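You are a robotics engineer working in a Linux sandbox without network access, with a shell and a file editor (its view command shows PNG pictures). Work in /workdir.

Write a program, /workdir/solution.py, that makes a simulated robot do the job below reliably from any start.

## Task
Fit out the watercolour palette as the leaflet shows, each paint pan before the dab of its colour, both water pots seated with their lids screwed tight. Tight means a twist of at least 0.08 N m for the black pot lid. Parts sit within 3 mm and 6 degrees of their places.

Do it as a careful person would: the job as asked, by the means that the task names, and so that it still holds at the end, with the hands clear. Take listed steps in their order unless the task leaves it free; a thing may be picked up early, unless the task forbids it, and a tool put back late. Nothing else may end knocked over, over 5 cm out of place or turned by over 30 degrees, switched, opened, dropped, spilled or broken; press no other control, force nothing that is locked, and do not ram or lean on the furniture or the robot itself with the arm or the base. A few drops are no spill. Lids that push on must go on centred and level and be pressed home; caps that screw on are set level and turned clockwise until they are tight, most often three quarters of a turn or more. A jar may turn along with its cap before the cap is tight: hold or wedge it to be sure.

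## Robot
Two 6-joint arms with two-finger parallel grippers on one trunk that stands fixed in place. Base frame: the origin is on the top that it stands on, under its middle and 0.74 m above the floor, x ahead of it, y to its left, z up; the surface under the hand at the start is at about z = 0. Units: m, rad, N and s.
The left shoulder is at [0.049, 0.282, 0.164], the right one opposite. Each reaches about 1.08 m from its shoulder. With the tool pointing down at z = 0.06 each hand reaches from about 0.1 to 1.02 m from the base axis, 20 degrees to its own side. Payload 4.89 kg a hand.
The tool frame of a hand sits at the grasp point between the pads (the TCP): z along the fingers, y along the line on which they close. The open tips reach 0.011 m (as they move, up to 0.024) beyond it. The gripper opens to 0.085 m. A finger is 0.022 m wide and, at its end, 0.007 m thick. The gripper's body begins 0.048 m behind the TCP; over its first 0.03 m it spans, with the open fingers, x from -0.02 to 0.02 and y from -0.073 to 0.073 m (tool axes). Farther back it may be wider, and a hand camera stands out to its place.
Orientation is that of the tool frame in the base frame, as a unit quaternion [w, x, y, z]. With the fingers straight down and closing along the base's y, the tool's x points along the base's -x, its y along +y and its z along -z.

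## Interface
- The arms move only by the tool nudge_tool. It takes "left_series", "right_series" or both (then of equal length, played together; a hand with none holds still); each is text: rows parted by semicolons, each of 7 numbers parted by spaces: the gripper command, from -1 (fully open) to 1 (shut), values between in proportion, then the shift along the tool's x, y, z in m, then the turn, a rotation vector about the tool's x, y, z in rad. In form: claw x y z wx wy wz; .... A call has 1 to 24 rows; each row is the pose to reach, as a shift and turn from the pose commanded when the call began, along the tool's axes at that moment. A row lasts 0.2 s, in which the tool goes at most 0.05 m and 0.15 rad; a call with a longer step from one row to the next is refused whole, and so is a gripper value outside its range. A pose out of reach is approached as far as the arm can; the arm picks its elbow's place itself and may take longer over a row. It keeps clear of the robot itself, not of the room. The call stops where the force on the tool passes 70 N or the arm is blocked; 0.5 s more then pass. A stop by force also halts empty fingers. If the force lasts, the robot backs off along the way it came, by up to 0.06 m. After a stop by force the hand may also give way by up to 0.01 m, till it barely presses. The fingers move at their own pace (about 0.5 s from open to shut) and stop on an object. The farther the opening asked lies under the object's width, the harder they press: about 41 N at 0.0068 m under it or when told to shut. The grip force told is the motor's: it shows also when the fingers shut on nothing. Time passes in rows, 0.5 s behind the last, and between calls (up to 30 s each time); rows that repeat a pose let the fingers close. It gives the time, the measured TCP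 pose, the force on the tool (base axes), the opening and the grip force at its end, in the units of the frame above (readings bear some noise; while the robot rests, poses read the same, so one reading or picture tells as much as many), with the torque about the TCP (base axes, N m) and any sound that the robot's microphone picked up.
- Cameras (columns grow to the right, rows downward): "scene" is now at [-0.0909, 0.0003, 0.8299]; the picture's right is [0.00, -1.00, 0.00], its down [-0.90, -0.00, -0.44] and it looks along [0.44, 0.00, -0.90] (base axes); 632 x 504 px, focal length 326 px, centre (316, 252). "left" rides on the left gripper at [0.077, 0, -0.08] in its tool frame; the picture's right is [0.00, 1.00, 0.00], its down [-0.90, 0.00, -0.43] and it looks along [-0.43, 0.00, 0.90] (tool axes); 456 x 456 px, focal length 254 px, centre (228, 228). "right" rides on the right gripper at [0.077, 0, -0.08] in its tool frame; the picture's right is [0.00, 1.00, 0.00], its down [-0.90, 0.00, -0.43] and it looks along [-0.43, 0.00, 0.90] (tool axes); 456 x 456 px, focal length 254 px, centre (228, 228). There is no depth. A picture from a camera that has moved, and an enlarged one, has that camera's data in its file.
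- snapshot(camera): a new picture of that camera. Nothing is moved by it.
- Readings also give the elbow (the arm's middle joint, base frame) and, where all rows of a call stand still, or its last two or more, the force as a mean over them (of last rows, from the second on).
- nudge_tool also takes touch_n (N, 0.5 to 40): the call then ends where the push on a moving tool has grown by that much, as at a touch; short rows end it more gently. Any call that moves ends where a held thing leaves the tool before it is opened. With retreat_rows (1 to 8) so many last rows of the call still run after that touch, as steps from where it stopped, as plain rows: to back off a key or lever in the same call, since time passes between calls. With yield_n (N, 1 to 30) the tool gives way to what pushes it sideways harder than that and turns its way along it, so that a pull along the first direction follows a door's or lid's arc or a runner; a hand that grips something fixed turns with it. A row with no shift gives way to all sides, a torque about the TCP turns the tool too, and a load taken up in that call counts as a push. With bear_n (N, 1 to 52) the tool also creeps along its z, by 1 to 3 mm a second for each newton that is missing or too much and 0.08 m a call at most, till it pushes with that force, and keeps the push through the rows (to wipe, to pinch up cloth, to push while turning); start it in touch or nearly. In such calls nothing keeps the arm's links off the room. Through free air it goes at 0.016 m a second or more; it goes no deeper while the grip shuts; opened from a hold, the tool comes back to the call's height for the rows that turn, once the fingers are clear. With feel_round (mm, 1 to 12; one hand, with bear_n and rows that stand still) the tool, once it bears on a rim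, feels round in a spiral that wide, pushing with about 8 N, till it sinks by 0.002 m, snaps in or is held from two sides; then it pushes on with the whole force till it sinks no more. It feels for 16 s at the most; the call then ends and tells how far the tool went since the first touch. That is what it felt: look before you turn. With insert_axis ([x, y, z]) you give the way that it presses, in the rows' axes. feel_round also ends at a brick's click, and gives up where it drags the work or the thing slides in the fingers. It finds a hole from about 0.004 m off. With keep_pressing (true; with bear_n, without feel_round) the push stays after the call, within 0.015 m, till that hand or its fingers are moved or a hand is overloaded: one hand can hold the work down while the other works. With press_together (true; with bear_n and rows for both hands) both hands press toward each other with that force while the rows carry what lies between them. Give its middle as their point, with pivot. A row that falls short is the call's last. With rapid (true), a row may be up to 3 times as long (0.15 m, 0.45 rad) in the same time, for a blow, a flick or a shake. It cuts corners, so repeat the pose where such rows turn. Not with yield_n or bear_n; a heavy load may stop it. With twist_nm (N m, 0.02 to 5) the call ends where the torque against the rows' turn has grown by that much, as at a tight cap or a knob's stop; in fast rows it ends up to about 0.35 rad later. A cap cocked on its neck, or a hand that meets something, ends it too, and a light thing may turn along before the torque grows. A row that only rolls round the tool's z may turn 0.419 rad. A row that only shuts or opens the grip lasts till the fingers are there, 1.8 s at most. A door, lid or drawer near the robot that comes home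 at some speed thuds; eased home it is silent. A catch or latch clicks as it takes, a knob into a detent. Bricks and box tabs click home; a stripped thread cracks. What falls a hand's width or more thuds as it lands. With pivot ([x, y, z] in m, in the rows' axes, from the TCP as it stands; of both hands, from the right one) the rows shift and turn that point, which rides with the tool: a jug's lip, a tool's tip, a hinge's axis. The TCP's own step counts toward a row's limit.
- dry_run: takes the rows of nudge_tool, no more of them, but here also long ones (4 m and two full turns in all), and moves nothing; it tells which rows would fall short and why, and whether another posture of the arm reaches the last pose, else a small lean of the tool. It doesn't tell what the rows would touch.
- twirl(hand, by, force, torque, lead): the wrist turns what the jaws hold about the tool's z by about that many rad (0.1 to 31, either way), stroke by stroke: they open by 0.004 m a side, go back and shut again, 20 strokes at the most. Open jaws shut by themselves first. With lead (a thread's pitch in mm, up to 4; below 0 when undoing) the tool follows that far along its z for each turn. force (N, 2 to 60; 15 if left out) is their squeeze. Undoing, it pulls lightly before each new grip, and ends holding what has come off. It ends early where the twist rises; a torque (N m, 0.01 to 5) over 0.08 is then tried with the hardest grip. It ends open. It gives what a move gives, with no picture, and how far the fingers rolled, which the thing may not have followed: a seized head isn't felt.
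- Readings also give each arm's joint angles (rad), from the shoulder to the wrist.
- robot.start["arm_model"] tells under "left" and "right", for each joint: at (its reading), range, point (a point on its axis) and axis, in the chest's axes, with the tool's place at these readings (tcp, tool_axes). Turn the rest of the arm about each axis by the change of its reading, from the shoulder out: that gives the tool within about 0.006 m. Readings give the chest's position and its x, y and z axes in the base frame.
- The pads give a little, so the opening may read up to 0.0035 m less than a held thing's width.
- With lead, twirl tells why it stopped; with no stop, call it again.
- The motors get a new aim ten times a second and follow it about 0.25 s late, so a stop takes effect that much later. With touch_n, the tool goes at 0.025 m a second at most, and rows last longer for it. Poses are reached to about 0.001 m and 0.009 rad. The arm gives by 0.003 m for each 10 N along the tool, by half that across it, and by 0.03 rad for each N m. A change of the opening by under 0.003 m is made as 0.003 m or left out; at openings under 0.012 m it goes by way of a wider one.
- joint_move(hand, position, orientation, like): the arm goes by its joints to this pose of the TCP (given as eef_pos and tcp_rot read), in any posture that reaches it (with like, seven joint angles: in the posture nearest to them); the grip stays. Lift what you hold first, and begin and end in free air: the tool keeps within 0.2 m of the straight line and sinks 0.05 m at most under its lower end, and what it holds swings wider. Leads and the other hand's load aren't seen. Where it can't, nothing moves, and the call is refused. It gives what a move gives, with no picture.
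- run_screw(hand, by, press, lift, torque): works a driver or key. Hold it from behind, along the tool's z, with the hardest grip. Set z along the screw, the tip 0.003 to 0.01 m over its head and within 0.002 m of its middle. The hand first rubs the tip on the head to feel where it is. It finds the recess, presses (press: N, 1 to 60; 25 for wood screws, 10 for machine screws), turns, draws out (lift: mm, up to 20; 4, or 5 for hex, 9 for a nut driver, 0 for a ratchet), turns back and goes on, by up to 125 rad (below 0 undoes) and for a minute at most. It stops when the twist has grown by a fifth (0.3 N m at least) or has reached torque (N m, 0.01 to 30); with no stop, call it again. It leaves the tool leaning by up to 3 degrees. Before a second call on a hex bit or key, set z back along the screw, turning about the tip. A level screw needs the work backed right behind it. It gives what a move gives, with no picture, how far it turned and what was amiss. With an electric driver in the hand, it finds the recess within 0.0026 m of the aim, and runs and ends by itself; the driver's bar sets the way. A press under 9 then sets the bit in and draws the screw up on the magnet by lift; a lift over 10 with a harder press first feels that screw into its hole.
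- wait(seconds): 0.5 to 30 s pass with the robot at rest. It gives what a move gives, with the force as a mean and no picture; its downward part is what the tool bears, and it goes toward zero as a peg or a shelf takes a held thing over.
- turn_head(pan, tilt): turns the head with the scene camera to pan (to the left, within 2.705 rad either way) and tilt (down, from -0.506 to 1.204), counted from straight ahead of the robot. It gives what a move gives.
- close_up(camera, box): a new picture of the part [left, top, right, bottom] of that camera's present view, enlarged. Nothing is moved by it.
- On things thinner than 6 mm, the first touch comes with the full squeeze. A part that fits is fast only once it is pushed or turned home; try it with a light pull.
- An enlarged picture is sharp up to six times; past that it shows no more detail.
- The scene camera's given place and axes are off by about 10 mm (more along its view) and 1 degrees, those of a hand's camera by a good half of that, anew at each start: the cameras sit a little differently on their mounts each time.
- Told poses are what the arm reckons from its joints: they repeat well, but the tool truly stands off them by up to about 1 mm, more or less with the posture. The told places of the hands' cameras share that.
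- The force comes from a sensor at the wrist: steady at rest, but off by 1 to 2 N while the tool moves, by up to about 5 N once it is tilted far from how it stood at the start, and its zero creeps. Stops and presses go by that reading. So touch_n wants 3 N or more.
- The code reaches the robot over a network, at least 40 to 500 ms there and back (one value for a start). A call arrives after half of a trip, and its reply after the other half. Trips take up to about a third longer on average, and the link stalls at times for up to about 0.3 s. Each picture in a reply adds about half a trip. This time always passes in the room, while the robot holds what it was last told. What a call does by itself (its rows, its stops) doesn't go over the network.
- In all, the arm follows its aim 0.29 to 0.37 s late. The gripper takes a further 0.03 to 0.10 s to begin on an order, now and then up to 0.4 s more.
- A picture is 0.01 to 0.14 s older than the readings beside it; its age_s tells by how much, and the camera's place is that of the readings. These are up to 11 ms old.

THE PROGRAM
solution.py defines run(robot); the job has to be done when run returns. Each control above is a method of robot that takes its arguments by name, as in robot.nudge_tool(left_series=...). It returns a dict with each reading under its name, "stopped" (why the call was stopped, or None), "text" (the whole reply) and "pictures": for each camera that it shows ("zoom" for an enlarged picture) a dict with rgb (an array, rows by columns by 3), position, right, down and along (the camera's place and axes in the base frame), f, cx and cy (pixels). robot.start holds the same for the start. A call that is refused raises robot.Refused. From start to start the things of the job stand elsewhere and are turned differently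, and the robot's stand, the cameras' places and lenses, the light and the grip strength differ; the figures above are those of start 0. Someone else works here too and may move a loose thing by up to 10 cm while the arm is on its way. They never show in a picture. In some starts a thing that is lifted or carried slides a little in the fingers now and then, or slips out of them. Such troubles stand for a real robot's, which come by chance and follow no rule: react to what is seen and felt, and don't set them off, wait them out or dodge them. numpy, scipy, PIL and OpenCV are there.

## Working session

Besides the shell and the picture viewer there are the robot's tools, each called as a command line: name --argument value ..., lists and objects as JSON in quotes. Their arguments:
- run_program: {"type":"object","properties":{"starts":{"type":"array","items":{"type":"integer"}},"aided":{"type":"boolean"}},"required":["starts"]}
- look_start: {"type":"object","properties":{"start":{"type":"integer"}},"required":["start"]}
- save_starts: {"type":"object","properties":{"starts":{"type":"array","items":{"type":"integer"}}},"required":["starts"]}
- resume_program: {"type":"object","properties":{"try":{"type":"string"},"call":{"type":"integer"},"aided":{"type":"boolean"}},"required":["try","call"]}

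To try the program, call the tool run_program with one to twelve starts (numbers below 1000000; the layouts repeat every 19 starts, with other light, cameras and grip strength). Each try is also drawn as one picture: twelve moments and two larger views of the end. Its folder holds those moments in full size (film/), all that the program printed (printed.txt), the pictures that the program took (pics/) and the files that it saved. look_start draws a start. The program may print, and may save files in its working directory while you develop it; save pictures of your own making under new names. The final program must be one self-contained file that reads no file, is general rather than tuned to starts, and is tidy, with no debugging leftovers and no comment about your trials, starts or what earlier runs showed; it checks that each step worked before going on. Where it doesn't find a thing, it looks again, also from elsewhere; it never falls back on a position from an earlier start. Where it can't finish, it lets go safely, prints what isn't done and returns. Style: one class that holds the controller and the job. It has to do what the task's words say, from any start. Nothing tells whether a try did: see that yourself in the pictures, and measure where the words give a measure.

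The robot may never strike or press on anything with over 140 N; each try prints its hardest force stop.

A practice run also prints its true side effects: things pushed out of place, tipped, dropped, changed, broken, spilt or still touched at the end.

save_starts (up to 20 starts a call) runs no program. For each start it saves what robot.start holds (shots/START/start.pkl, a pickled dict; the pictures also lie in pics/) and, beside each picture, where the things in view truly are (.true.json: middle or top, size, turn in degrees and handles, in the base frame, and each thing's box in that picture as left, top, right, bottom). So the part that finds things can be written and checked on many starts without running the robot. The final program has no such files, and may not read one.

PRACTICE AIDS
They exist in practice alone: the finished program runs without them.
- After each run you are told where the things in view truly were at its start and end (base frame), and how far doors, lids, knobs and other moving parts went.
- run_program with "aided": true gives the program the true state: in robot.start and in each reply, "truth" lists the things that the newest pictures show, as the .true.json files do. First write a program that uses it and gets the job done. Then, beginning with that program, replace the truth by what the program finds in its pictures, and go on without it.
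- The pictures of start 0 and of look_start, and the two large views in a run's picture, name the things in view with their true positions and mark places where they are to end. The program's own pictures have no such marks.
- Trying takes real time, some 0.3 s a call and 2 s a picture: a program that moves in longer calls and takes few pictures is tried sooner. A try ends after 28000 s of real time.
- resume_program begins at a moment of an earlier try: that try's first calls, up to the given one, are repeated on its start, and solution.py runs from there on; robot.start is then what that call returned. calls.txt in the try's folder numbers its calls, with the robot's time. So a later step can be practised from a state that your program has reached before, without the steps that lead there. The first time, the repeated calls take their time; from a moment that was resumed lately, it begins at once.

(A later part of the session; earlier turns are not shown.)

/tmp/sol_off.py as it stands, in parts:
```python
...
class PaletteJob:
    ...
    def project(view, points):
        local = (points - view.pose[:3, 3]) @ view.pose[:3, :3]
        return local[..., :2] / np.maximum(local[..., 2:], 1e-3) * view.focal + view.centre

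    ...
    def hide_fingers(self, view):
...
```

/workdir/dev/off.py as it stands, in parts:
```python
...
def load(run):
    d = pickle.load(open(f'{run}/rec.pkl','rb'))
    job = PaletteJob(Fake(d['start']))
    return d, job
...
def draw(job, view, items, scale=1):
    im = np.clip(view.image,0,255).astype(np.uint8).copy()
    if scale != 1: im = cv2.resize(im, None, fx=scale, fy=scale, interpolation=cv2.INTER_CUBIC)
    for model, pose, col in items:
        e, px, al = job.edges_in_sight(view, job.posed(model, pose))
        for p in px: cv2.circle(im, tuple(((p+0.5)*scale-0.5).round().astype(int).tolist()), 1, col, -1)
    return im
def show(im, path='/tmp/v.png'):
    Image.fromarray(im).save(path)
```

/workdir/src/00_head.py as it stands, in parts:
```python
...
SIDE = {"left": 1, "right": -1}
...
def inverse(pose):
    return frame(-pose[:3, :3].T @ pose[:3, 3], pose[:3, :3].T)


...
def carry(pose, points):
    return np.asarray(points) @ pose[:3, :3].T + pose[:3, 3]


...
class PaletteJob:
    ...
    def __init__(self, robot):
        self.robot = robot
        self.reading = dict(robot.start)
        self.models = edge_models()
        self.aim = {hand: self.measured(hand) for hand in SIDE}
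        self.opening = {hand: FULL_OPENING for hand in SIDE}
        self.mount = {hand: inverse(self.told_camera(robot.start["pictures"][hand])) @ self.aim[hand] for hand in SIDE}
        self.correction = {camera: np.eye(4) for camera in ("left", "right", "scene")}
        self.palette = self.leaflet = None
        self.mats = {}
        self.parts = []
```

run_program --starts '[9,10,11,12,13,14,15,16,17,18]' --aided true

```text
start 9: the program ran to its end; ended at 59 s after 75 calls; force stops 0; side effects: none; picture: runs/010_start9/film.png
truly, at the start (base frame, m): studio palette middle [0.32, -0.029, 0.018], turned 167.0 degrees; yellow paint pan middle [0.265, 0.275, 0.017], turned -174.0 degrees; orange paint pan middle [0.389, 0.306, 0.017], turned -13.0 degrees; red paint pan middle [0.436, 0.359, 0.017], turned 173.0 degrees; pink paint pan middle [0.232, 0.198, 0.017], turned 139.0 degrees; purple paint pan middle [0.223, 0.383, 0.017], turned 79.0 degrees; blue paint pan middle [0.194, 0.325, 0.014], turned 128.0 degrees; teal paint pan middle [0.366, 0.172, 0.017], turned -47.0 degrees; green paint pan middle [0.396, 0.431, 0.014], turned 164.0 degrees; beige paint pan middle [0.324, 0.303, 0.017], turned -106.0 degrees; brown paint pan middle [0.281, 0.41, 0.017], turned -159.0 degrees; grey paint pan middle [0.451, 0.148, 0.008], turned -87.0 degrees; black paint pan middle [0.295, 0.368, 0.017], turned 88.0 degrees; square water pot middle [0.427, -0.381, 0.028], turned 111.0 degrees; white mixing dish middle [0.317, -0.254, 0.018], turned -102.0 degrees; square water pot middle [0.206, -0.213, 0.028], turned 8.0 degrees
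truly, at the end (base frame, m): studio palette middle [0.32, -0.029, 0.018], turned 167.0 degrees; yellow paint pan middle [0.265, 0.275, 0.017], turned -174.0 degrees; orange paint pan middle [0.389, 0.306, 0.017], turned -13.0 degrees; red paint pan middle [0.436, 0.359, 0.017], turned 173.0 degrees; pink paint pan middle [0.232, 0.198, 0.017], turned 139.0 degrees; purple paint pan middle [0.223, 0.383, 0.017], turned 79.0 degrees; blue paint pan middle [0.194, 0.325, 0.014], turned 128.0 degrees; teal paint pan middle [0.366, 0.172, 0.017], turned -47.0 degrees; green paint pan middle [0.396, 0.431, 0.014], turned 164.0 degrees; beige paint pan middle [0.324, 0.303, 0.017], turned -106.0 degrees; brown paint pan middle [0.281, 0.41, 0.017], turned -159.0 degrees; grey paint pan middle [0.451, 0.148, 0.008], turned -87.0 degrees; black paint pan middle [0.295, 0.368, 0.017], turned 88.0 degrees; square water pot middle [0.427, -0.381, 0.028], turned 111.0 degrees; white mixing dish middle [0.317, -0.254, 0.018], turned -102.0 degrees; square water pot middle [0.206, -0.213, 0.028], turned 8.0 degrees
DBG palette 0.9303545 leaflet 0.87498146
DBG cal True [-0.0046  0.0001  0.0059] [ 0.0058 -0.0004 -0.0024] [ 0.3204 -0.0286  0.02  ]
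DBG cal True [0.0011 0.0025 0.0031] [-0.0002  0.     -0.0011] [ 0.3212 -0.0285  0.02  ]
DBG mat 0.8211489 [0.3549 0.2965 0.009 ]
DBG mat 0.7682321 [ 0.3338 -0.3259  0.009 ]
DBG views left 3 43.1
DBG views right 3 53.2

start 10: the program ran to its end; ended at 62 s after 77 calls; force stops 0; side effects: none; picture: runs/010_start10/film.png
truly, at the start (base frame, m): studio palette middle [0.318, 0.085, 0.018], turned -90.0 degrees; red paint pan middle [0.369, 0.45, 0.017], turned -128.0 degrees; pink paint pan middle [0.272, 0.283, 0.017], turned -115.0 degrees; blue paint pan middle [0.318, 0.336, 0.017], turned 75.0 degrees; teal paint pan middle [0.413, 0.432, 0.017], turned -175.0 degrees; green paint pan middle [0.354, 0.284, 0.017], turned -141.0 degrees; beige paint pan middle [0.433, 0.387, 0.017], turned 4.0 degrees; brown paint pan middle [0.421, 0.533, 0.017], turned 44.0 degrees; grey paint pan middle [0.407, 0.321, 0.017], turned 126.0 degrees; black paint pan middle [0.503, 0.384, 0.013], turned -28.0 degrees; square water pot middle [0.438, -0.187, 0.028], turned -149.0 degrees; white mixing dish middle [0.453, -0.36, 0.017], turned 4.0 degrees; square water pot middle [0.394, -0.252, 0.028], turned -149.0 degrees; white mixing dish middle [0.333, -0.31, 0.018], turned -88.0 degrees; red watercolour brush middle [0.2, -0.225, 0.023], turned -88.0 degrees; blue watercolour brush middle [0.25, -0.238, 0.023], turned -88.0 degrees
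truly, at the end (base frame, m): studio palette middle [0.318, 0.085, 0.018], turned -90.0 degrees; yellow paint pan middle [0.226, 0.47, 0.017], turned -173.0 degrees; orange paint pan middle [0.346, 0.502, 0.017], turned -22.0 degrees; red paint pan middle [0.369, 0.45, 0.017], turned -128.0 degrees; pink paint pan middle [0.272, 0.283, 0.017], turned -115.0 degrees; purple paint pan middle [0.219, 0.538, 0.013], turned 3.0 degrees; blue paint pan middle [0.318, 0.336, 0.017], turned 75.0 degrees; teal paint pan middle [0.413, 0.432, 0.017], turned -175.0 degrees; green paint pan middle [0.354, 0.284, 0.017], turned -141.0 degrees; beige paint pan middle [0.433, 0.387, 0.017], turned 4.0 degrees; brown paint pan middle [0.421, 0.533, 0.017], turned 44.0 degrees; grey paint pan middle [0.407, 0.321, 0.017], turned 126.0 degrees; black paint pan middle [0.503, 0.384, 0.013], turned -28.0 degrees; square water pot middle [0.438, -0.187, 0.028], turned -149.0 degrees; white mixing dish middle [0.453, -0.36, 0.017], turned 4.0 degrees; square water pot middle [0.394, -0.252, 0.028], turned -149.0 degrees
DBG palette 0.9232066 leaflet 0.8898797
DBG cal True [-0.0031 -0.0017 -0.0015] [ 0.005   0.0013 -0.0027] [0.3186 0.0844 0.02  ]
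DBG cal True [-0.0007 -0.0009 -0.0021] [-0.0036 -0.0006 -0.0005] [0.3187 0.0856 0.02  ]
DBG mat 0.7121653 [0.3407 0.4046 0.009 ]
DBG mat 0.5763209 [ 0.3614 -0.229   0.009 ]
DBG views left 3 43.5
DBG views right 3 56.9

start 11: the program ran to its end; ended at 58 s after 75 calls; force stops 0; side effects: none; picture: runs/010_start11/film.png
truly, at the start (base frame, m): studio palette middle [0.256, -0.023, 0.018], turned -87.0 degrees; yellow paint pan middle [0.455, 0.409, 0.017], turned 35.0 degrees; orange paint pan middle [0.432, 0.161, 0.015], turned 36.0 degrees; red paint pan middle [0.451, 0.243, 0.017], turned 168.0 degrees; pink paint pan middle [0.292, 0.216, 0.017], turned 59.0 degrees; purple paint pan middle [0.231, 0.325, 0.017], turned 110.0 degrees; teal paint pan middle [0.515, 0.309, 0.013], turned -126.0 degrees; green paint pan middle [0.383, 0.437, 0.013], turned -138.0 degrees; beige paint pan middle [0.401, 0.341, 0.017], turned 86.0 degrees; brown paint pan middle [0.316, 0.167, 0.017], turned 88.0 degrees; grey paint pan middle [0.35, 0.359, 0.017], turned 149.0 degrees; black paint pan middle [0.281, 0.36, 0.017], turned -41.0 degrees; square water pot middle [0.477, -0.228, 0.028], turned 87.0 degrees; white mixing dish middle [0.505, -0.392, 0.018], turned 35.0 degrees; square water pot middle [0.447, -0.303, 0.028], turned 64.0 degrees; white mixing dish middle [0.36, -0.443, 0.018], turned 33.0 degrees
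truly, at the end (base frame, m): studio palette middle [0.256, -0.023, 0.018], turned -87.0 degrees; yellow paint pan middle [0.455, 0.409, 0.017], turned 35.0 degrees; orange paint pan middle [0.432, 0.161, 0.015], turned 36.0 degrees; red paint pan middle [0.451, 0.243, 0.017], turned 168.0 degrees; pink paint pan middle [0.292, 0.216, 0.017], turned 59.0 degrees; purple paint pan middle [0.231, 0.325, 0.017], turned 110.0 degrees; blue paint pan middle [0.212, 0.413, 0.017], turned -64.0 degrees; teal paint pan middle [0.515, 0.309, 0.013], turned -126.0 degrees; green paint pan middle [0.383, 0.437, 0.013], turned -138.0 degrees; beige paint pan middle [0.401, 0.341, 0.017], turned 86.0 degrees; brown paint pan middle [0.316, 0.167, 0.017], turned 88.0 degrees; grey paint pan middle [0.35, 0.359, 0.017], turned 149.0 degrees; black paint pan middle [0.281, 0.36, 0.017], turned -41.0 degrees; square water pot middle [0.477, -0.228, 0.028], turned 87.0 degrees; white mixing dish middle [0.505, -0.392, 0.018], turned 35.0 degrees; square water pot middle [0.447, -0.303, 0.028], turned 64.0 degrees
DBG palette 0.9049461 leaflet 0.9900284
DBG cal True [0.002  0.001  0.0045] [ 0.0032  0.0025 -0.0006] [ 0.2555 -0.0223  0.02  ]
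DBG cal True [-0.0041 -0.0032 -0.0123] [-0.0072  0.0121  0.0102] [ 0.2573 -0.023   0.02  ]
DBG mat 0.75627357 [0.353  0.2948 0.009 ]
DBG mat 0.7756645 [ 0.36   -0.3284  0.009 ]
DBG views left 3 42.3
DBG views right 3 52.2

start 12: the program ran to its end; ended at 69 s after 75 calls; force stops 0; side effects: none; picture: runs/010_start12/film.png
truly, at the start (base frame, m): studio palette middle [0.318, -0.015, 0.018], turned -90.0 degrees; yellow paint pan middle [0.387, 0.297, 0.017], turned 73.0 degrees; orange paint pan middle [0.467, 0.166, 0.017], turned -31.0 degrees; red paint pan middle [0.207, 0.259, 0.017], turned -83.0 degrees; pink paint pan middle [0.237, 0.165, 0.015], turned -159.0 degrees; purple paint pan middle [0.418, 0.432, 0.014], turned -34.0 degrees; blue paint pan middle [0.272, 0.439, 0.013], turned 158.0 degrees; teal paint pan middle [0.312, 0.307, 0.017], turned -151.0 degrees; green paint pan middle [0.283, 0.257, 0.017], turned 84.0 degrees; beige paint pan middle [0.453, 0.327, 0.017], turned -7.0 degrees; brown paint pan middle [0.36, 0.18, 0.017], turned -44.0 degrees; grey paint pan middle [0.311, 0.39, 0.017], turned 3.0 degrees; black paint pan middle [0.206, 0.437, 0.014], turned -3.0 degrees; square water pot middle [0.442, -0.35, 0.028], turned -47.0 degrees; white mixing dish middle [0.474, -0.431, 0.018], turned 12.0 degrees; square water pot middle [0.189, -0.204, 0.024], turned 103.0 degrees
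truly, at the end (base frame, m): studio palette middle [0.318, -0.015, 0.018], turned -90.0 degrees; yellow paint pan middle [0.387, 0.297, 0.017], turned 73.0 degrees; orange paint pan middle [0.467, 0.166, 0.017], turned -31.0 degrees; red paint pan middle [0.207, 0.259, 0.017], turned -83.0 degrees; pink paint pan middle [0.237, 0.165, 0.015], turned -159.0 degrees; purple paint pan middle [0.418, 0.432, 0.014], turned -34.0 degrees; blue paint pan middle [0.272, 0.439, 0.013], turned 158.0 degrees; teal paint pan middle [0.312, 0.307, 0.017], turned -151.0 degrees; green paint pan middle [0.283, 0.257, 0.017], turned 84.0 degrees; beige paint pan middle [0.453, 0.327, 0.017], turned -7.0 degrees; brown paint pan middle [0.36, 0.18, 0.017], turned -44.0 degrees; grey paint pan middle [0.311, 0.39, 0.017], turned 3.0 degrees; black paint pan middle [0.206, 0.437, 0.014], turned -3.0 degrees; square water pot middle [0.442, -0.35, 0.028], turned -47.0 degrees; white mixing dish middle [0.474, -0.431, 0.018], turned 12.0 degrees; square water pot middle [0.189, -0.204, 0.024], turned 103.0 degrees
DBG palette 0.8976376 leaflet 0.7323458
DBG cal True [-0.0031  0.0017 -0.0049] [ 0.003   0.0127 -0.0029] [ 0.318  -0.0151  0.02  ]
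DBG cal True [ 0.0005 -0.0005  0.0093] [ 0.0073  0.0137 -0.0004] [ 0.3177 -0.0153  0.02  ]
DBG mat 0.749296 [0.3535 0.2945 0.009 ]
DBG mat 0.75957894 [ 0.3529 -0.3329  0.009 ]
DBG views left 3 49.0
DBG views right 3 61.9

start 13: the program ran to its end; ended at 55 s after 75 calls; force stops 0; side effects: none; picture: runs/010_start13/film.png
truly, at the start (base frame, m): studio palette middle [0.379, -0.02, 0.018], turned 88.0 degrees; yellow paint pan middle [0.369, 0.262, 0.017], turned 168.0 degrees; orange paint pan middle [0.487, 0.178, 0.017], turned 121.0 degrees; red paint pan middle [0.398, 0.435, 0.008], turned -97.0 degrees; pink paint pan middle [0.502, 0.291, 0.017], turned -43.0 degrees; purple paint pan middle [0.373, 0.348, 0.017], turned 134.0 degrees; blue paint pan middle [0.318, 0.212, 0.017], turned 123.0 degrees; teal paint pan middle [0.209, 0.434, 0.008], turned -83.0 degrees; green paint pan middle [0.224, 0.384, 0.017], turned -84.0 degrees; beige paint pan middle [0.454, 0.244, 0.017], turned 109.0 degrees; brown paint pan middle [0.499, 0.401, 0.017], turned 139.0 degrees; grey paint pan middle [0.447, 0.305, 0.017], turned 131.0 degrees; black paint pan middle [0.379, 0.205, 0.017], turned 74.0 degrees; square water pot middle [0.465, -0.265, 0.028], turned 61.0 degrees; white mixing dish middle [0.441, -0.461, 0.018], turned -77.0 degrees; square water pot middle [0.312, -0.4, 0.028], turned -179.0 degrees
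truly, at the end (base frame, m): studio palette middle [0.379, -0.02, 0.018], turned 88.0 degrees; yellow paint pan middle [0.369, 0.262, 0.017], turned 168.0 degrees; orange paint pan middle [0.487, 0.178, 0.017], turned 121.0 degrees; red paint pan middle [0.398, 0.435, 0.008], turned -97.0 degrees; pink paint pan middle [0.502, 0.291, 0.017], turned -43.0 degrees; purple paint pan middle [0.373, 0.348, 0.017], turned 134.0 degrees; blue paint pan middle [0.318, 0.212, 0.017], turned 123.0 degrees; teal paint pan middle [0.209, 0.434, 0.008], turned -83.0 degrees; green paint pan middle [0.224, 0.384, 0.017], turned -84.0 degrees; beige paint pan middle [0.454, 0.244, 0.017], turned 109.0 degrees; brown paint pan middle [0.499, 0.401, 0.017], turned 139.0 degrees; grey paint pan middle [0.447, 0.305, 0.017], turned 131.0 degrees; black paint pan middle [0.379, 0.205, 0.017], turned 74.0 degrees; square water pot middle [0.465, -0.265, 0.028], turned 61.0 degrees; white mixing dish middle [0.441, -0.461, 0.018], turned -77.0 degrees; square water pot middle [0.312, -0.4, 0.028], turned -179.0 degrees
DBG palette 0.95041585 leaflet 0.88530785
DBG cal True [-0.0004  0.007  -0.0056] [ 0.0071  0.0049 -0.0022] [ 0.3791 -0.0202  0.02  ]
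DBG cal True [ 0.002  -0.0003  0.0062] [-0.0069  0.0015 -0.0023] [ 0.3771 -0.0198  0.02  ]
DBG mat 0.8146524 [0.3522 0.2874 0.009 ]
DBG mat 0.65693885 [ 0.3295 -0.3413  0.009 ]
DBG views left 3 41.1
DBG views right 3 50.3

start 14: the program ran to its end; ended at 97 s after 75 calls; force stops 0; side effects: none; picture: runs/010_start14/film.png
truly, at the start (base frame, m): studio palette middle [0.305, -0.051, 0.018], turned -180.0 degrees; yellow paint pan middle [0.342, 0.442, 0.011], turned 86.0 degrees; orange paint pan middle [0.457, 0.151, 0.011], turned -97.0 degrees; red paint pan middle [0.283, 0.282, 0.017], turned -17.0 degrees; pink paint pan middle [0.408, 0.357, 0.017], turned -163.0 degrees; purple paint pan middle [0.452, 0.373, 0.017], turned -153.0 degrees; blue paint pan middle [0.248, 0.434, 0.014], turned 35.0 degrees; teal paint pan middle [0.224, 0.357, 0.017], turned 103.0 degrees; green paint pan middle [0.319, 0.363, 0.017], turned 124.0 degrees; beige paint pan middle [0.375, 0.203, 0.017], turned 27.0 degrees; brown paint pan middle [0.418, 0.228, 0.017], turned 174.0 degrees; grey paint pan middle [0.469, 0.31, 0.017], turned 133.0 degrees; black paint pan middle [0.179, 0.199, 0.011], turned 164.0 degrees; square water pot middle [0.486, -0.244, 0.028], turned 13.0 degrees; white mixing dish middle [0.474, -0.447, 0.018], turned -115.0 degrees; square water pot middle [0.265, -0.451, 0.028], turned 81.0 degrees
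truly, at the end (base frame, m): studio palette middle [0.305, -0.051, 0.018], turned -180.0 degrees; yellow paint pan middle [0.342, 0.442, 0.011], turned 86.0 degrees; orange paint pan middle [0.457, 0.151, 0.011], turned -97.0 degrees; red paint pan middle [0.283, 0.282, 0.017], turned -17.0 degrees; pink paint pan middle [0.408, 0.357, 0.017], turned -163.0 degrees; purple paint pan middle [0.452, 0.373, 0.017], turned -153.0 degrees; blue paint pan middle [0.248, 0.434, 0.014], turned 35.0 degrees; teal paint pan middle [0.224, 0.357, 0.017], turned 103.0 degrees; green paint pan middle [0.319, 0.363, 0.017], turned 124.0 degrees; beige paint pan middle [0.375, 0.203, 0.017], turned 27.0 degrees; brown paint pan middle [0.418, 0.228, 0.017], turned 174.0 degrees; grey paint pan middle [0.469, 0.31, 0.017], turned 133.0 degrees; black paint pan middle [0.179, 0.199, 0.011], turned 164.0 degrees; square water pot middle [0.486, -0.244, 0.028], turned 13.0 degrees; white mixing dish middle [0.474, -0.447, 0.018], turned -115.0 degrees; square water pot middle [0.265, -0.451, 0.028], turned 81.0 degrees
DBG palette 0.91546655 leaflet 0.96692735
DBG cal True [-0.0008  0.0013  0.0066] [ 0.0086 -0.0034 -0.0007] [ 0.3056 -0.0497  0.02  ]
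DBG cal True [0.0003 0.0004 0.0099] [-0.014   0.0097  0.0019] [ 0.3068 -0.0496  0.02  ]
DBG mat 0.84461313 [0.3505 0.3017 0.009 ]
DBG mat 0.51011276 [ 0.3828 -0.3475  0.009 ]
DBG views left 3 65.2
DBG views right 3 85.8

start 15: the program ran to its end; ended at 62 s after 75 calls; force stops 0; side effects: none; picture: runs/010_start15/film.png
truly, at the start (base frame, m): studio palette middle [0.289, 0.113, 0.018], turned -8.0 degrees; yellow paint pan middle [0.377, 0.453, 0.017], turned -36.0 degrees; pink paint pan middle [0.459, 0.516, 0.015], turned -118.0 degrees; teal paint pan middle [0.176, 0.415, 0.017], turned -42.0 degrees; green paint pan middle [0.161, 0.287, 0.017], turned 52.0 degrees; beige paint pan middle [0.461, 0.412, 0.014], turned 79.0 degrees; brown paint pan middle [0.257, 0.388, 0.017], turned -139.0 degrees; grey paint pan middle [0.395, 0.304, 0.017], turned -4.0 degrees; black paint pan middle [0.226, 0.309, 0.017], turned -74.0 degrees; square water pot middle [0.343, -0.17, 0.028], turned 26.0 degrees; white mixing dish middle [0.362, -0.315, 0.018], turned -92.0 degrees; square water pot middle [0.413, -0.203, 0.028], turned -39.0 degrees; white mixing dish middle [0.283, -0.341, 0.018], turned 91.0 degrees; red watercolour brush middle [0.151, -0.217, 0.023], turned -92.0 degrees; blue watercolour brush middle [0.2, -0.234, 0.023], turned -92.0 degrees; black pot lid middle [0.25, -0.146, 0.016], turned -123.0 degrees
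truly, at the end (base frame, m): studio palette middle [0.289, 0.113, 0.018], turned -8.0 degrees; yellow paint pan middle [0.377, 0.453, 0.017], turned -36.0 degrees; orange paint pan middle [0.307, 0.413, 0.017], turned -76.0 degrees; red paint pan middle [0.181, 0.466, 0.017], turned -6.0 degrees; pink paint pan middle [0.459, 0.516, 0.015], turned -118.0 degrees; purple paint pan middle [0.326, 0.515, 0.017], turned 43.0 degrees; blue paint pan middle [0.268, 0.467, 0.017], turned 8.0 degrees; teal paint pan middle [0.176, 0.415, 0.017], turned -42.0 degrees; green paint pan middle [0.161, 0.287, 0.017], turned 52.0 degrees; beige paint pan middle [0.461, 0.412, 0.014], turned 79.0 degrees; brown paint pan middle [0.257, 0.388, 0.017], turned -139.0 degrees; grey paint pan middle [0.395, 0.304, 0.017], turned -4.0 degrees; black paint pan middle [0.226, 0.309, 0.017], turned -74.0 degrees; square water pot middle [0.343, -0.17, 0.028], turned 26.0 degrees; white mixing dish middle [0.362, -0.315, 0.018], turned -92.0 degrees; square water pot middle [0.413, -0.203, 0.028], turned -39.0 degrees
DBG palette 0.93718624 leaflet 0.9298696
DBG cal True [-0.0016 -0.0041  0.0037] [-0.0011 -0.0017 -0.0024] [0.2888 0.1129 0.02  ]
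DBG cal True [ 0.0045 -0.0028 -0.0019] [0.0015 0.0107 0.0006] [0.2904 0.1133 0.02  ]
DBG mat 0.66389203 [0.3045 0.3961 0.009 ]
DBG mat 0.78449196 [ 0.2664 -0.2309  0.009 ]
DBG views left 3 45.5
DBG views right 3 56.0

start 16: the program ran to its end; ended at 62 s after 77 calls; force stops 0; side effects: none; picture: runs/010_start16/film.png
truly, at the start (base frame, m): studio palette middle [0.301, 0.087, 0.018], turned -90.0 degrees; yellow paint pan middle [0.426, 0.462, 0.017], turned 176.0 degrees; orange paint pan middle [0.491, 0.272, 0.017], turned -22.0 degrees; red paint pan middle [0.469, 0.483, 0.017], turned 171.0 degrees; pink paint pan middle [0.396, 0.325, 0.017], turned -49.0 degrees; purple paint pan middle [0.245, 0.311, 0.017], turned -129.0 degrees; teal paint pan middle [0.302, 0.468, 0.017], turned -180.0 degrees; green paint pan middle [0.488, 0.386, 0.017], turned 0.0 degrees; beige paint pan middle [0.411, 0.529, 0.016], turned -155.0 degrees; grey paint pan middle [0.218, 0.266, 0.017], turned 109.0 degrees; black paint pan middle [0.293, 0.541, 0.008], turned -91.0 degrees; square water pot middle [0.42, -0.266, 0.028], turned -61.0 degrees; white mixing dish middle [0.294, -0.362, 0.018], turned 165.0 degrees; square water pot middle [0.138, -0.284, 0.025], turned 141.0 degrees; white mixing dish middle [0.443, -0.188, 0.018], turned 42.0 degrees; red watercolour brush middle [0.198, -0.221, 0.023], turned -99.0 degrees
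truly, at the end (base frame, m): studio palette middle [0.301, 0.087, 0.018], turned -90.0 degrees; yellow paint pan middle [0.426, 0.462, 0.017], turned 176.0 degrees; orange paint pan middle [0.491, 0.272, 0.017], turned -22.0 degrees; red paint pan middle [0.469, 0.483, 0.017], turned 171.0 degrees; pink paint pan middle [0.396, 0.325, 0.017], turned -49.0 degrees; purple paint pan middle [0.245, 0.311, 0.017], turned -129.0 degrees; blue paint pan middle [0.284, 0.387, 0.017], turned 174.0 degrees; teal paint pan middle [0.302, 0.468, 0.017], turned -180.0 degrees; green paint pan middle [0.488, 0.386, 0.017], turned 0.0 degrees; beige paint pan middle [0.411, 0.529, 0.016], turned -155.0 degrees; brown paint pan middle [0.234, 0.417, 0.017], turned 57.0 degrees; grey paint pan middle [0.218, 0.266, 0.017], turned 109.0 degrees; black paint pan middle [0.293, 0.541, 0.008], turned -91.0 degrees; square water pot middle [0.42, -0.266, 0.028], turned -61.0 degrees; white mixing dish middle [0.294, -0.362, 0.018], turned 165.0 degrees; square water pot middle [0.138, -0.284, 0.025], turned 141.0 degrees
DBG palette 0.84100723 leaflet 0.6777752
DBG cal True [-0.0021  0.0009 -0.0003] [-0.0011  0.0111 -0.0015] [0.3007 0.086  0.02  ]
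DBG cal True [-0.0014  0.001   0.006 ] [ 0.0009 -0.0095  0.0051] [0.2994 0.087  0.02  ]
DBG mat 0.619208 [0.3442 0.3951 0.009 ]
DBG mat 0.5233428 [ 0.3161 -0.2471  0.009 ]
DBG views left 3 44.2
DBG views right 3 57.1

start 17: the program ran to its end; ended at 86 s after 75 calls; force stops 0; side effects: none; picture: runs/010_start17/film.png
truly, at the start (base frame, m): studio palette middle [0.325, 0.005, 0.018], turned -2.0 degrees; yellow paint pan middle [0.388, 0.244, 0.017], turned -98.0 degrees; orange paint pan middle [0.325, 0.194, 0.017], turned -151.0 degrees; purple paint pan middle [0.441, 0.413, 0.015], turned 129.0 degrees; blue paint pan middle [0.243, 0.245, 0.017], turned -175.0 degrees; teal paint pan middle [0.268, 0.342, 0.017], turned -77.0 degrees; green paint pan middle [0.203, 0.176, 0.017], turned 179.0 degrees; beige paint pan middle [0.395, 0.322, 0.017], turned 114.0 degrees; brown paint pan middle [0.331, 0.265, 0.017], turned 54.0 degrees; grey paint pan middle [0.491, 0.41, 0.015], turned -14.0 degrees; black paint pan middle [0.243, 0.168, 0.017], turned -163.0 degrees; square water pot middle [0.431, -0.364, 0.028], turned 6.0 degrees; white mixing dish middle [0.438, -0.439, 0.018], turned 25.0 degrees; square water pot middle [0.376, -0.32, 0.028], turned -14.0 degrees; white mixing dish middle [0.314, -0.46, 0.018], turned 86.0 degrees; red watercolour brush middle [0.207, -0.327, 0.023], turned -91.0 degrees
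truly, at the end (base frame, m): studio palette middle [0.325, 0.005, 0.018], turned -2.0 degrees; yellow paint pan middle [0.388, 0.244, 0.017], turned -98.0 degrees; orange paint pan middle [0.325, 0.194, 0.017], turned -151.0 degrees; red paint pan middle [0.278, 0.441, 0.011], turned 68.0 degrees; pink paint pan middle [0.214, 0.42, 0.017], turned -89.0 degrees; purple paint pan middle [0.441, 0.413, 0.015], turned 129.0 degrees; blue paint pan middle [0.243, 0.245, 0.017], turned -175.0 degrees; teal paint pan middle [0.268, 0.342, 0.017], turned -77.0 degrees; green paint pan middle [0.203, 0.176, 0.017], turned 179.0 degrees; beige paint pan middle [0.395, 0.322, 0.017], turned 114.0 degrees; brown paint pan middle [0.331, 0.265, 0.017], turned 54.0 degrees; grey paint pan middle [0.491, 0.41, 0.015], turned -14.0 degrees; black paint pan middle [0.243, 0.168, 0.017], turned -163.0 degrees; square water pot middle [0.431, -0.364, 0.028], turned 6.0 degrees; white mixing dish middle [0.438, -0.439, 0.018], turned 25.0 degrees; square water pot middle [0.376, -0.32, 0.028], turned -14.0 degrees
DBG palette 0.8996242 leaflet 0.9883079
DBG cal True [ 0.0022 -0.0045 -0.0108] [-0.0028 -0.0065 -0.0046] [0.3236 0.0049 0.02  ]
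DBG cal True [-0.0041 -0.0042  0.0024] [0.0086 0.0024 0.0036] [0.3256 0.0056 0.02  ]
DBG mat 0.7593883 [0.3507 0.284  0.009 ]
DBG mat 0.69912696 [ 0.3231 -0.3381  0.009 ]
DBG views left 3 58.6
DBG views right 3 76.4

start 18: the program ran to its end; ended at 85 s after 77 calls; force stops 0; side effects: none; picture: runs/010_start18/film.png
truly, at the start (base frame, m): studio palette middle [0.25, 0.066, 0.018], turned -170.0 degrees; yellow paint pan middle [0.373, 0.451, 0.017], turned -1.0 degrees; orange paint pan middle [0.212, 0.26, 0.013], turned -62.0 degrees; red paint pan middle [0.478, 0.53, 0.017], turned -121.0 degrees; pink paint pan middle [0.368, 0.371, 0.017], turned -66.0 degrees; green paint pan middle [0.476, 0.369, 0.017], turned 137.0 degrees; beige paint pan middle [0.491, 0.428, 0.017], turned 40.0 degrees; black paint pan middle [0.484, 0.307, 0.017], turned -72.0 degrees; square water pot middle [0.426, -0.256, 0.028], turned 52.0 degrees; white mixing dish middle [0.471, -0.322, 0.018], turned 67.0 degrees; square water pot middle [0.284, -0.178, 0.028], turned -9.0 degrees; white mixing dish middle [0.332, -0.337, 0.018], turned 19.0 degrees; red watercolour brush middle [0.206, -0.296, 0.023], turned -70.0 degrees; blue watercolour brush middle [0.258, -0.293, 0.023], turned -70.0 degrees; black pot lid middle [0.328, -0.228, 0.016], turned 91.0 degrees; black pot lid middle [0.222, -0.191, 0.016], turned 116.0 degrees
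truly, at the end (base frame, m): studio palette middle [0.25, 0.066, 0.018], turned -170.0 degrees; yellow paint pan middle [0.373, 0.451, 0.017], turned -1.0 degrees; orange paint pan middle [0.212, 0.26, 0.013], turned -62.0 degrees; red paint pan middle [0.478, 0.53, 0.017], turned -121.0 degrees; pink paint pan middle [0.368, 0.371, 0.017], turned -66.0 degrees; purple paint pan middle [0.254, 0.403, 0.017], turned -11.0 degrees; blue paint pan middle [0.247, 0.528, 0.017], turned -8.0 degrees; teal paint pan middle [0.358, 0.512, 0.017], turned -47.0 degrees; green paint pan middle [0.476, 0.369, 0.017], turned 137.0 degrees; beige paint pan middle [0.491, 0.428, 0.017], turned 40.0 degrees; brown paint pan middle [0.302, 0.528, 0.017], turned 63.0 degrees; grey paint pan middle [0.307, 0.479, 0.017], turned -86.0 degrees; black paint pan middle [0.484, 0.307, 0.017], turned -72.0 degrees; square water pot middle [0.426, -0.256, 0.028], turned 52.0 degrees; white mixing dish middle [0.471, -0.322, 0.018], turned 67.0 degrees; square water pot middle [0.284, -0.178, 0.028], turned -9.0 degrees
DBG palette 0.87773144 leaflet 0.8213384
DBG cal True [-0.0008 -0.0019  0.0092] [ 0.0092  0.005  -0.0015] [0.2497 0.0666 0.02  ]
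DBG cal True [ 0.0011  0.0001 -0.0095] [ 0.0054 -0.0016 -0.0045] [0.2511 0.0655 0.02  ]
DBG mat 0.5872553 [0.3492 0.4039 0.009 ]
DBG mat 0.49944398 [ 0.3148 -0.2658  0.009 ]
DBG views left 3 56.9
DBG views right 3 76.0
```

```bash
cd /workdir; cat >> dev/off.py <<'EOF'
RUNS = {s: (glob.glob(f'/workdir/runs/010_start{s}') or glob.glob(f'/workdir/runs/009_start{s}') or glob.glob(f'/workdir/runs/008_start{s}'))[0] for s in range(19)}
def truth_of(d):
    out = []
    for r in [d['start']] + [r for _,_,r in d['log'] if isinstance(r, dict)]:
        for t in r.get('truth', []):
            if not any(o['name']==t['name'] and np.linalg.norm(np.subtract(o['centre'], t['centre']))<0.01 for o in out): out.append(t)
    return out
def survey(s):
    d, job = load(RUNS[s])
    job.palette, job.mats, job.leaflet, job.correction = d['palette'], d['mats'], d['leaflet'], d['correction']
    views = {}
    for hand in SIDE:
        views[hand] = []
        for v in d['views'][hand]:
            v = dict(v); im = cv2.imdecode(v.pop('rgb'), 1).astype(np.float32)
            view = SimpleNamespace(**v, image=im, fields={}, clear=np.ones(im.shape[:2], np.float32))
            views[hand].append(job.hide_fingers(view))
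    return job, views, truth_of(d)
EOF
cat > dev/s1.py <<'EOF'
exec(open('/workdir/dev/off.py').read())
for s in range(19):
    job, views, truth = survey(s)
    far = 0
    for t in truth[1:]:
        m = job.mats['left' if 'pan' in t['name'] else 'right']
        l = carry(inverse(m), t['centre']); far = np.maximum(far, np.abs(l[:2]))
    print(s, len(truth), [len(views[h]) for h in SIDE], far, [(t['name'].split()[0], t['tilt']) for t in truth if t['tilt']>3], [round(np.degrees(np.arctan2(m[1,0],m[0,0]))) for m in job.mats.values()])
job, views, truth = survey(16)
show(np.vstack([np.hstack([cv2.resize(draw(job, v, [(job.models['mat'], job.mats[h], (0,255,0))]), (640,640), interpolation=cv2.INTER_AREA) for v in views[h]]) for h in SIDE]))
EOF
python dev/s1.py
```

```text
0 19 [3, 3] [0.1738 0.1337] [('beige', 90), ('black', 27)] [0, 0]
1 17 [3, 3] [0.1609 0.1506] [('orange', 90), ('brown', 34), ('white', 17)] [0, 7]
2 19 [3, 3] [0.1597 0.1529] [('red', 24), ('teal', 21), ('grey', 90), ('white', 21)] [0, -1]
3 18 [3, 3] [0.1642 0.1434] [('yellow', 22), ('red', 32), ('blue', 29), ('teal', 29), ('white', 17), ('white', 18), ('green', 22)] [0, 0]
4 18 [3, 3] [0.1577 0.1293] [('grey', 22)] [0, 1]
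5 18 [3, 3] [0.1745 0.1465] [('grey', 90), ('white', 21), ('blue', 32)] [0, -8]
6 19 [3, 3] [0.1603 0.1524] [('black', 22), ('beige', 90)] [0, -1]
7 18 [3, 3] [0.157  0.1405] [('pink', 30), ('teal', 26), ('beige', 22), ('white', 19)] [0, 0]
8 18 [3, 3] [0.1703 0.1135] [('red', 22), ('teal', 90), ('green', 25)] [0, 3]
9 18 [3, 3] [0.1609 0.1484] [('blue', 22), ('green', 25)] [0, 1]
10 21 [3, 3] [0.2553 0.2329] [('black', 22), ('white', 21), ('purple', 24), ('black', 27)] [3, 2]
11 18 [3, 3] [0.1621 0.142 ] [('orange', 29), ('teal', 19), ('green', 19)] [0, 2]
12 19 [3, 3] [0.1678 0.1416] [('pink', 28), ('purple', 22), ('blue', 20), ('black', 23), ('square', 15)] [-2, -2]
13 17 [3, 3] [0.1497 0.1485] [] [-1, 1]
14 19 [3, 3] [0.1738 0.1531] [('yellow', 31), ('orange', 90), ('blue', 25), ('black', 90)] [1, -5]
15 20 [3, 3] [0.1565 0.1198] [('pink', 25), ('beige', 24)] [0, -2]
16 20 [3, 3] [0.2811 0.4063] [('beige', 30), ('square', 15)] [-1, -8]
17 19 [3, 3] [0.1449 0.1522] [('purple', 30), ('grey', 28), ('red', 90)] [-4, -1]
18 23 [3, 3] [0.4557 0.2652] [('orange', 25)] [2, 20]
```

View /tmp/v.png

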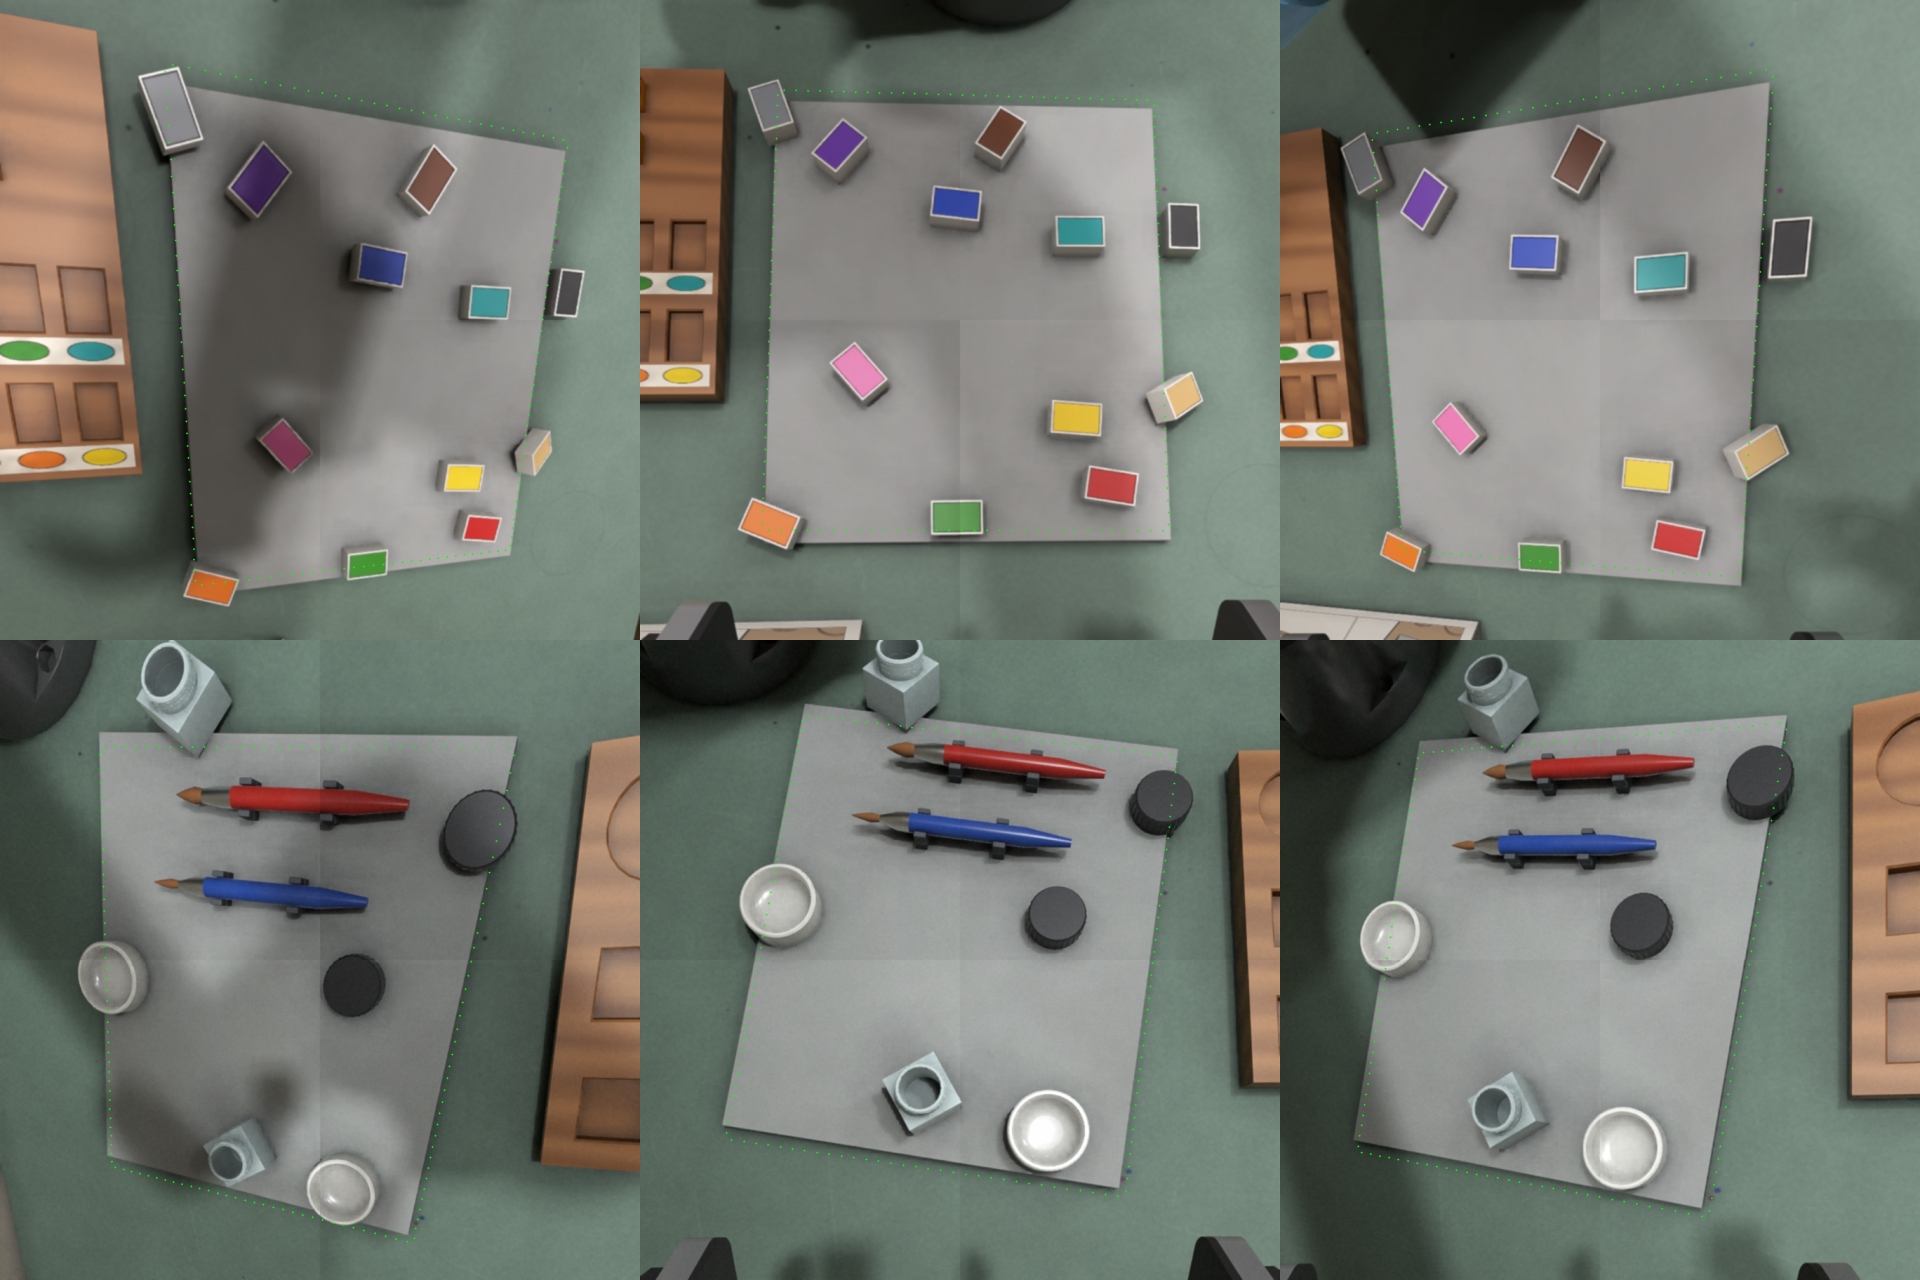

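```bash
cd /workdir; cat > dev/s2.py <<'EOF'
exec(open('/workdir/dev/off.py').read())
job, views, truth = survey(18)
for t in truth:
    if 'pan' not in t['name']: print(t)
for s in (0,16):
    job, views, truth = survey(s)
    ims=[]
    for t in truth:
        if 'brush' in t['name']:
            for v in views['right'][:2]:
                c = job.project(v, np.array(t['centre']))
                ims.append(cv2.resize(cv2.getRectSubPix(v.image.astype(np.uint8), (400,90), tuple(map(float,c))), None, fx=2, fy=2, interpolation=cv2.INTER_CUBIC))
show(np.vstack(ims))
EOF
python dev/s2.py
```

```text
{'name': 'studio palette', 'centre': [0.25, 0.066, 0.018], 'size': [0.296, 0.22, 0.036], 'yaw': -170.0, 'tilt': 0, 'foot_top_z': [0.0, 0.036]}
{'name': 'square water pot', 'centre': [0.426, -0.256, 0.028], 'size': [0.036, 0.036, 0.038], 'yaw': 52.0, 'tilt': 0, 'foot_top_z': [0.009, 0.047]}
{'name': 'white mixing dish', 'centre': [0.471, -0.322, 0.018], 'size': [0.05, 0.05, 0.018], 'yaw': 67.0, 'tilt': 0, 'foot_top_z': [0.009, 0.027]}
{'name': 'square water pot', 'centre': [0.284, -0.178, 0.028], 'size': [0.036, 0.036, 0.038], 'yaw': -9.0, 'tilt': 0, 'foot_top_z': [0.009, 0.047]}
{'name': 'white mixing dish', 'centre': [0.332, -0.337, 0.018], 'size': [0.05, 0.05, 0.018], 'yaw': 19.0, 'tilt': 0, 'foot_top_z': [0.009, 0.027]}
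{'name': 'red watercolour brush', 'centre': [0.206, -0.296, 0.023], 'size': [0.145, 0.012, 0.012], 'yaw': -70.0, 'tilt': 0, 'foot_top_z': [0.017, 0.029]}
{'name': 'blue watercolour brush', 'centre': [0.258, -0.293, 0.023], 'size': [0.145, 0.012, 0.012], 'yaw': -70.0, 'tilt': 0, 'foot_top_z': [0.017, 0.029]}
{'name': 'black pot lid', 'centre': [0.328, -0.228, 0.016], 'size': [0.037, 0.037, 0.015], 'yaw': 91.0, 'tilt': 0, 'foot_top_z': [0.009, 0.024]}
{'name': 'black pot lid', 'centre': [0.222, -0.191, 0.016], 'size': [0.037, 0.037, 0.015], 'yaw': 116.0, 'tilt': 0, 'foot_top_z': [0.009, 0.024]}
{'name': 'water pot board', 'centre': [0.318, -0.266, 0.013], 'size': [0.26, 0.3, 0.025], 'yaw': -70.0, 'tilt': 0, 'foot_top_z': [0.0, 0.025]}
{'name': 'watercolour palette leaflet', 'centre': [0.655, 0.137, 0.133], 'size': [0.42, 0.193, 0.265], 'yaw': -86.0, 'tilt': 0, 'foot_top_z': [0.0, 0.265]}
```

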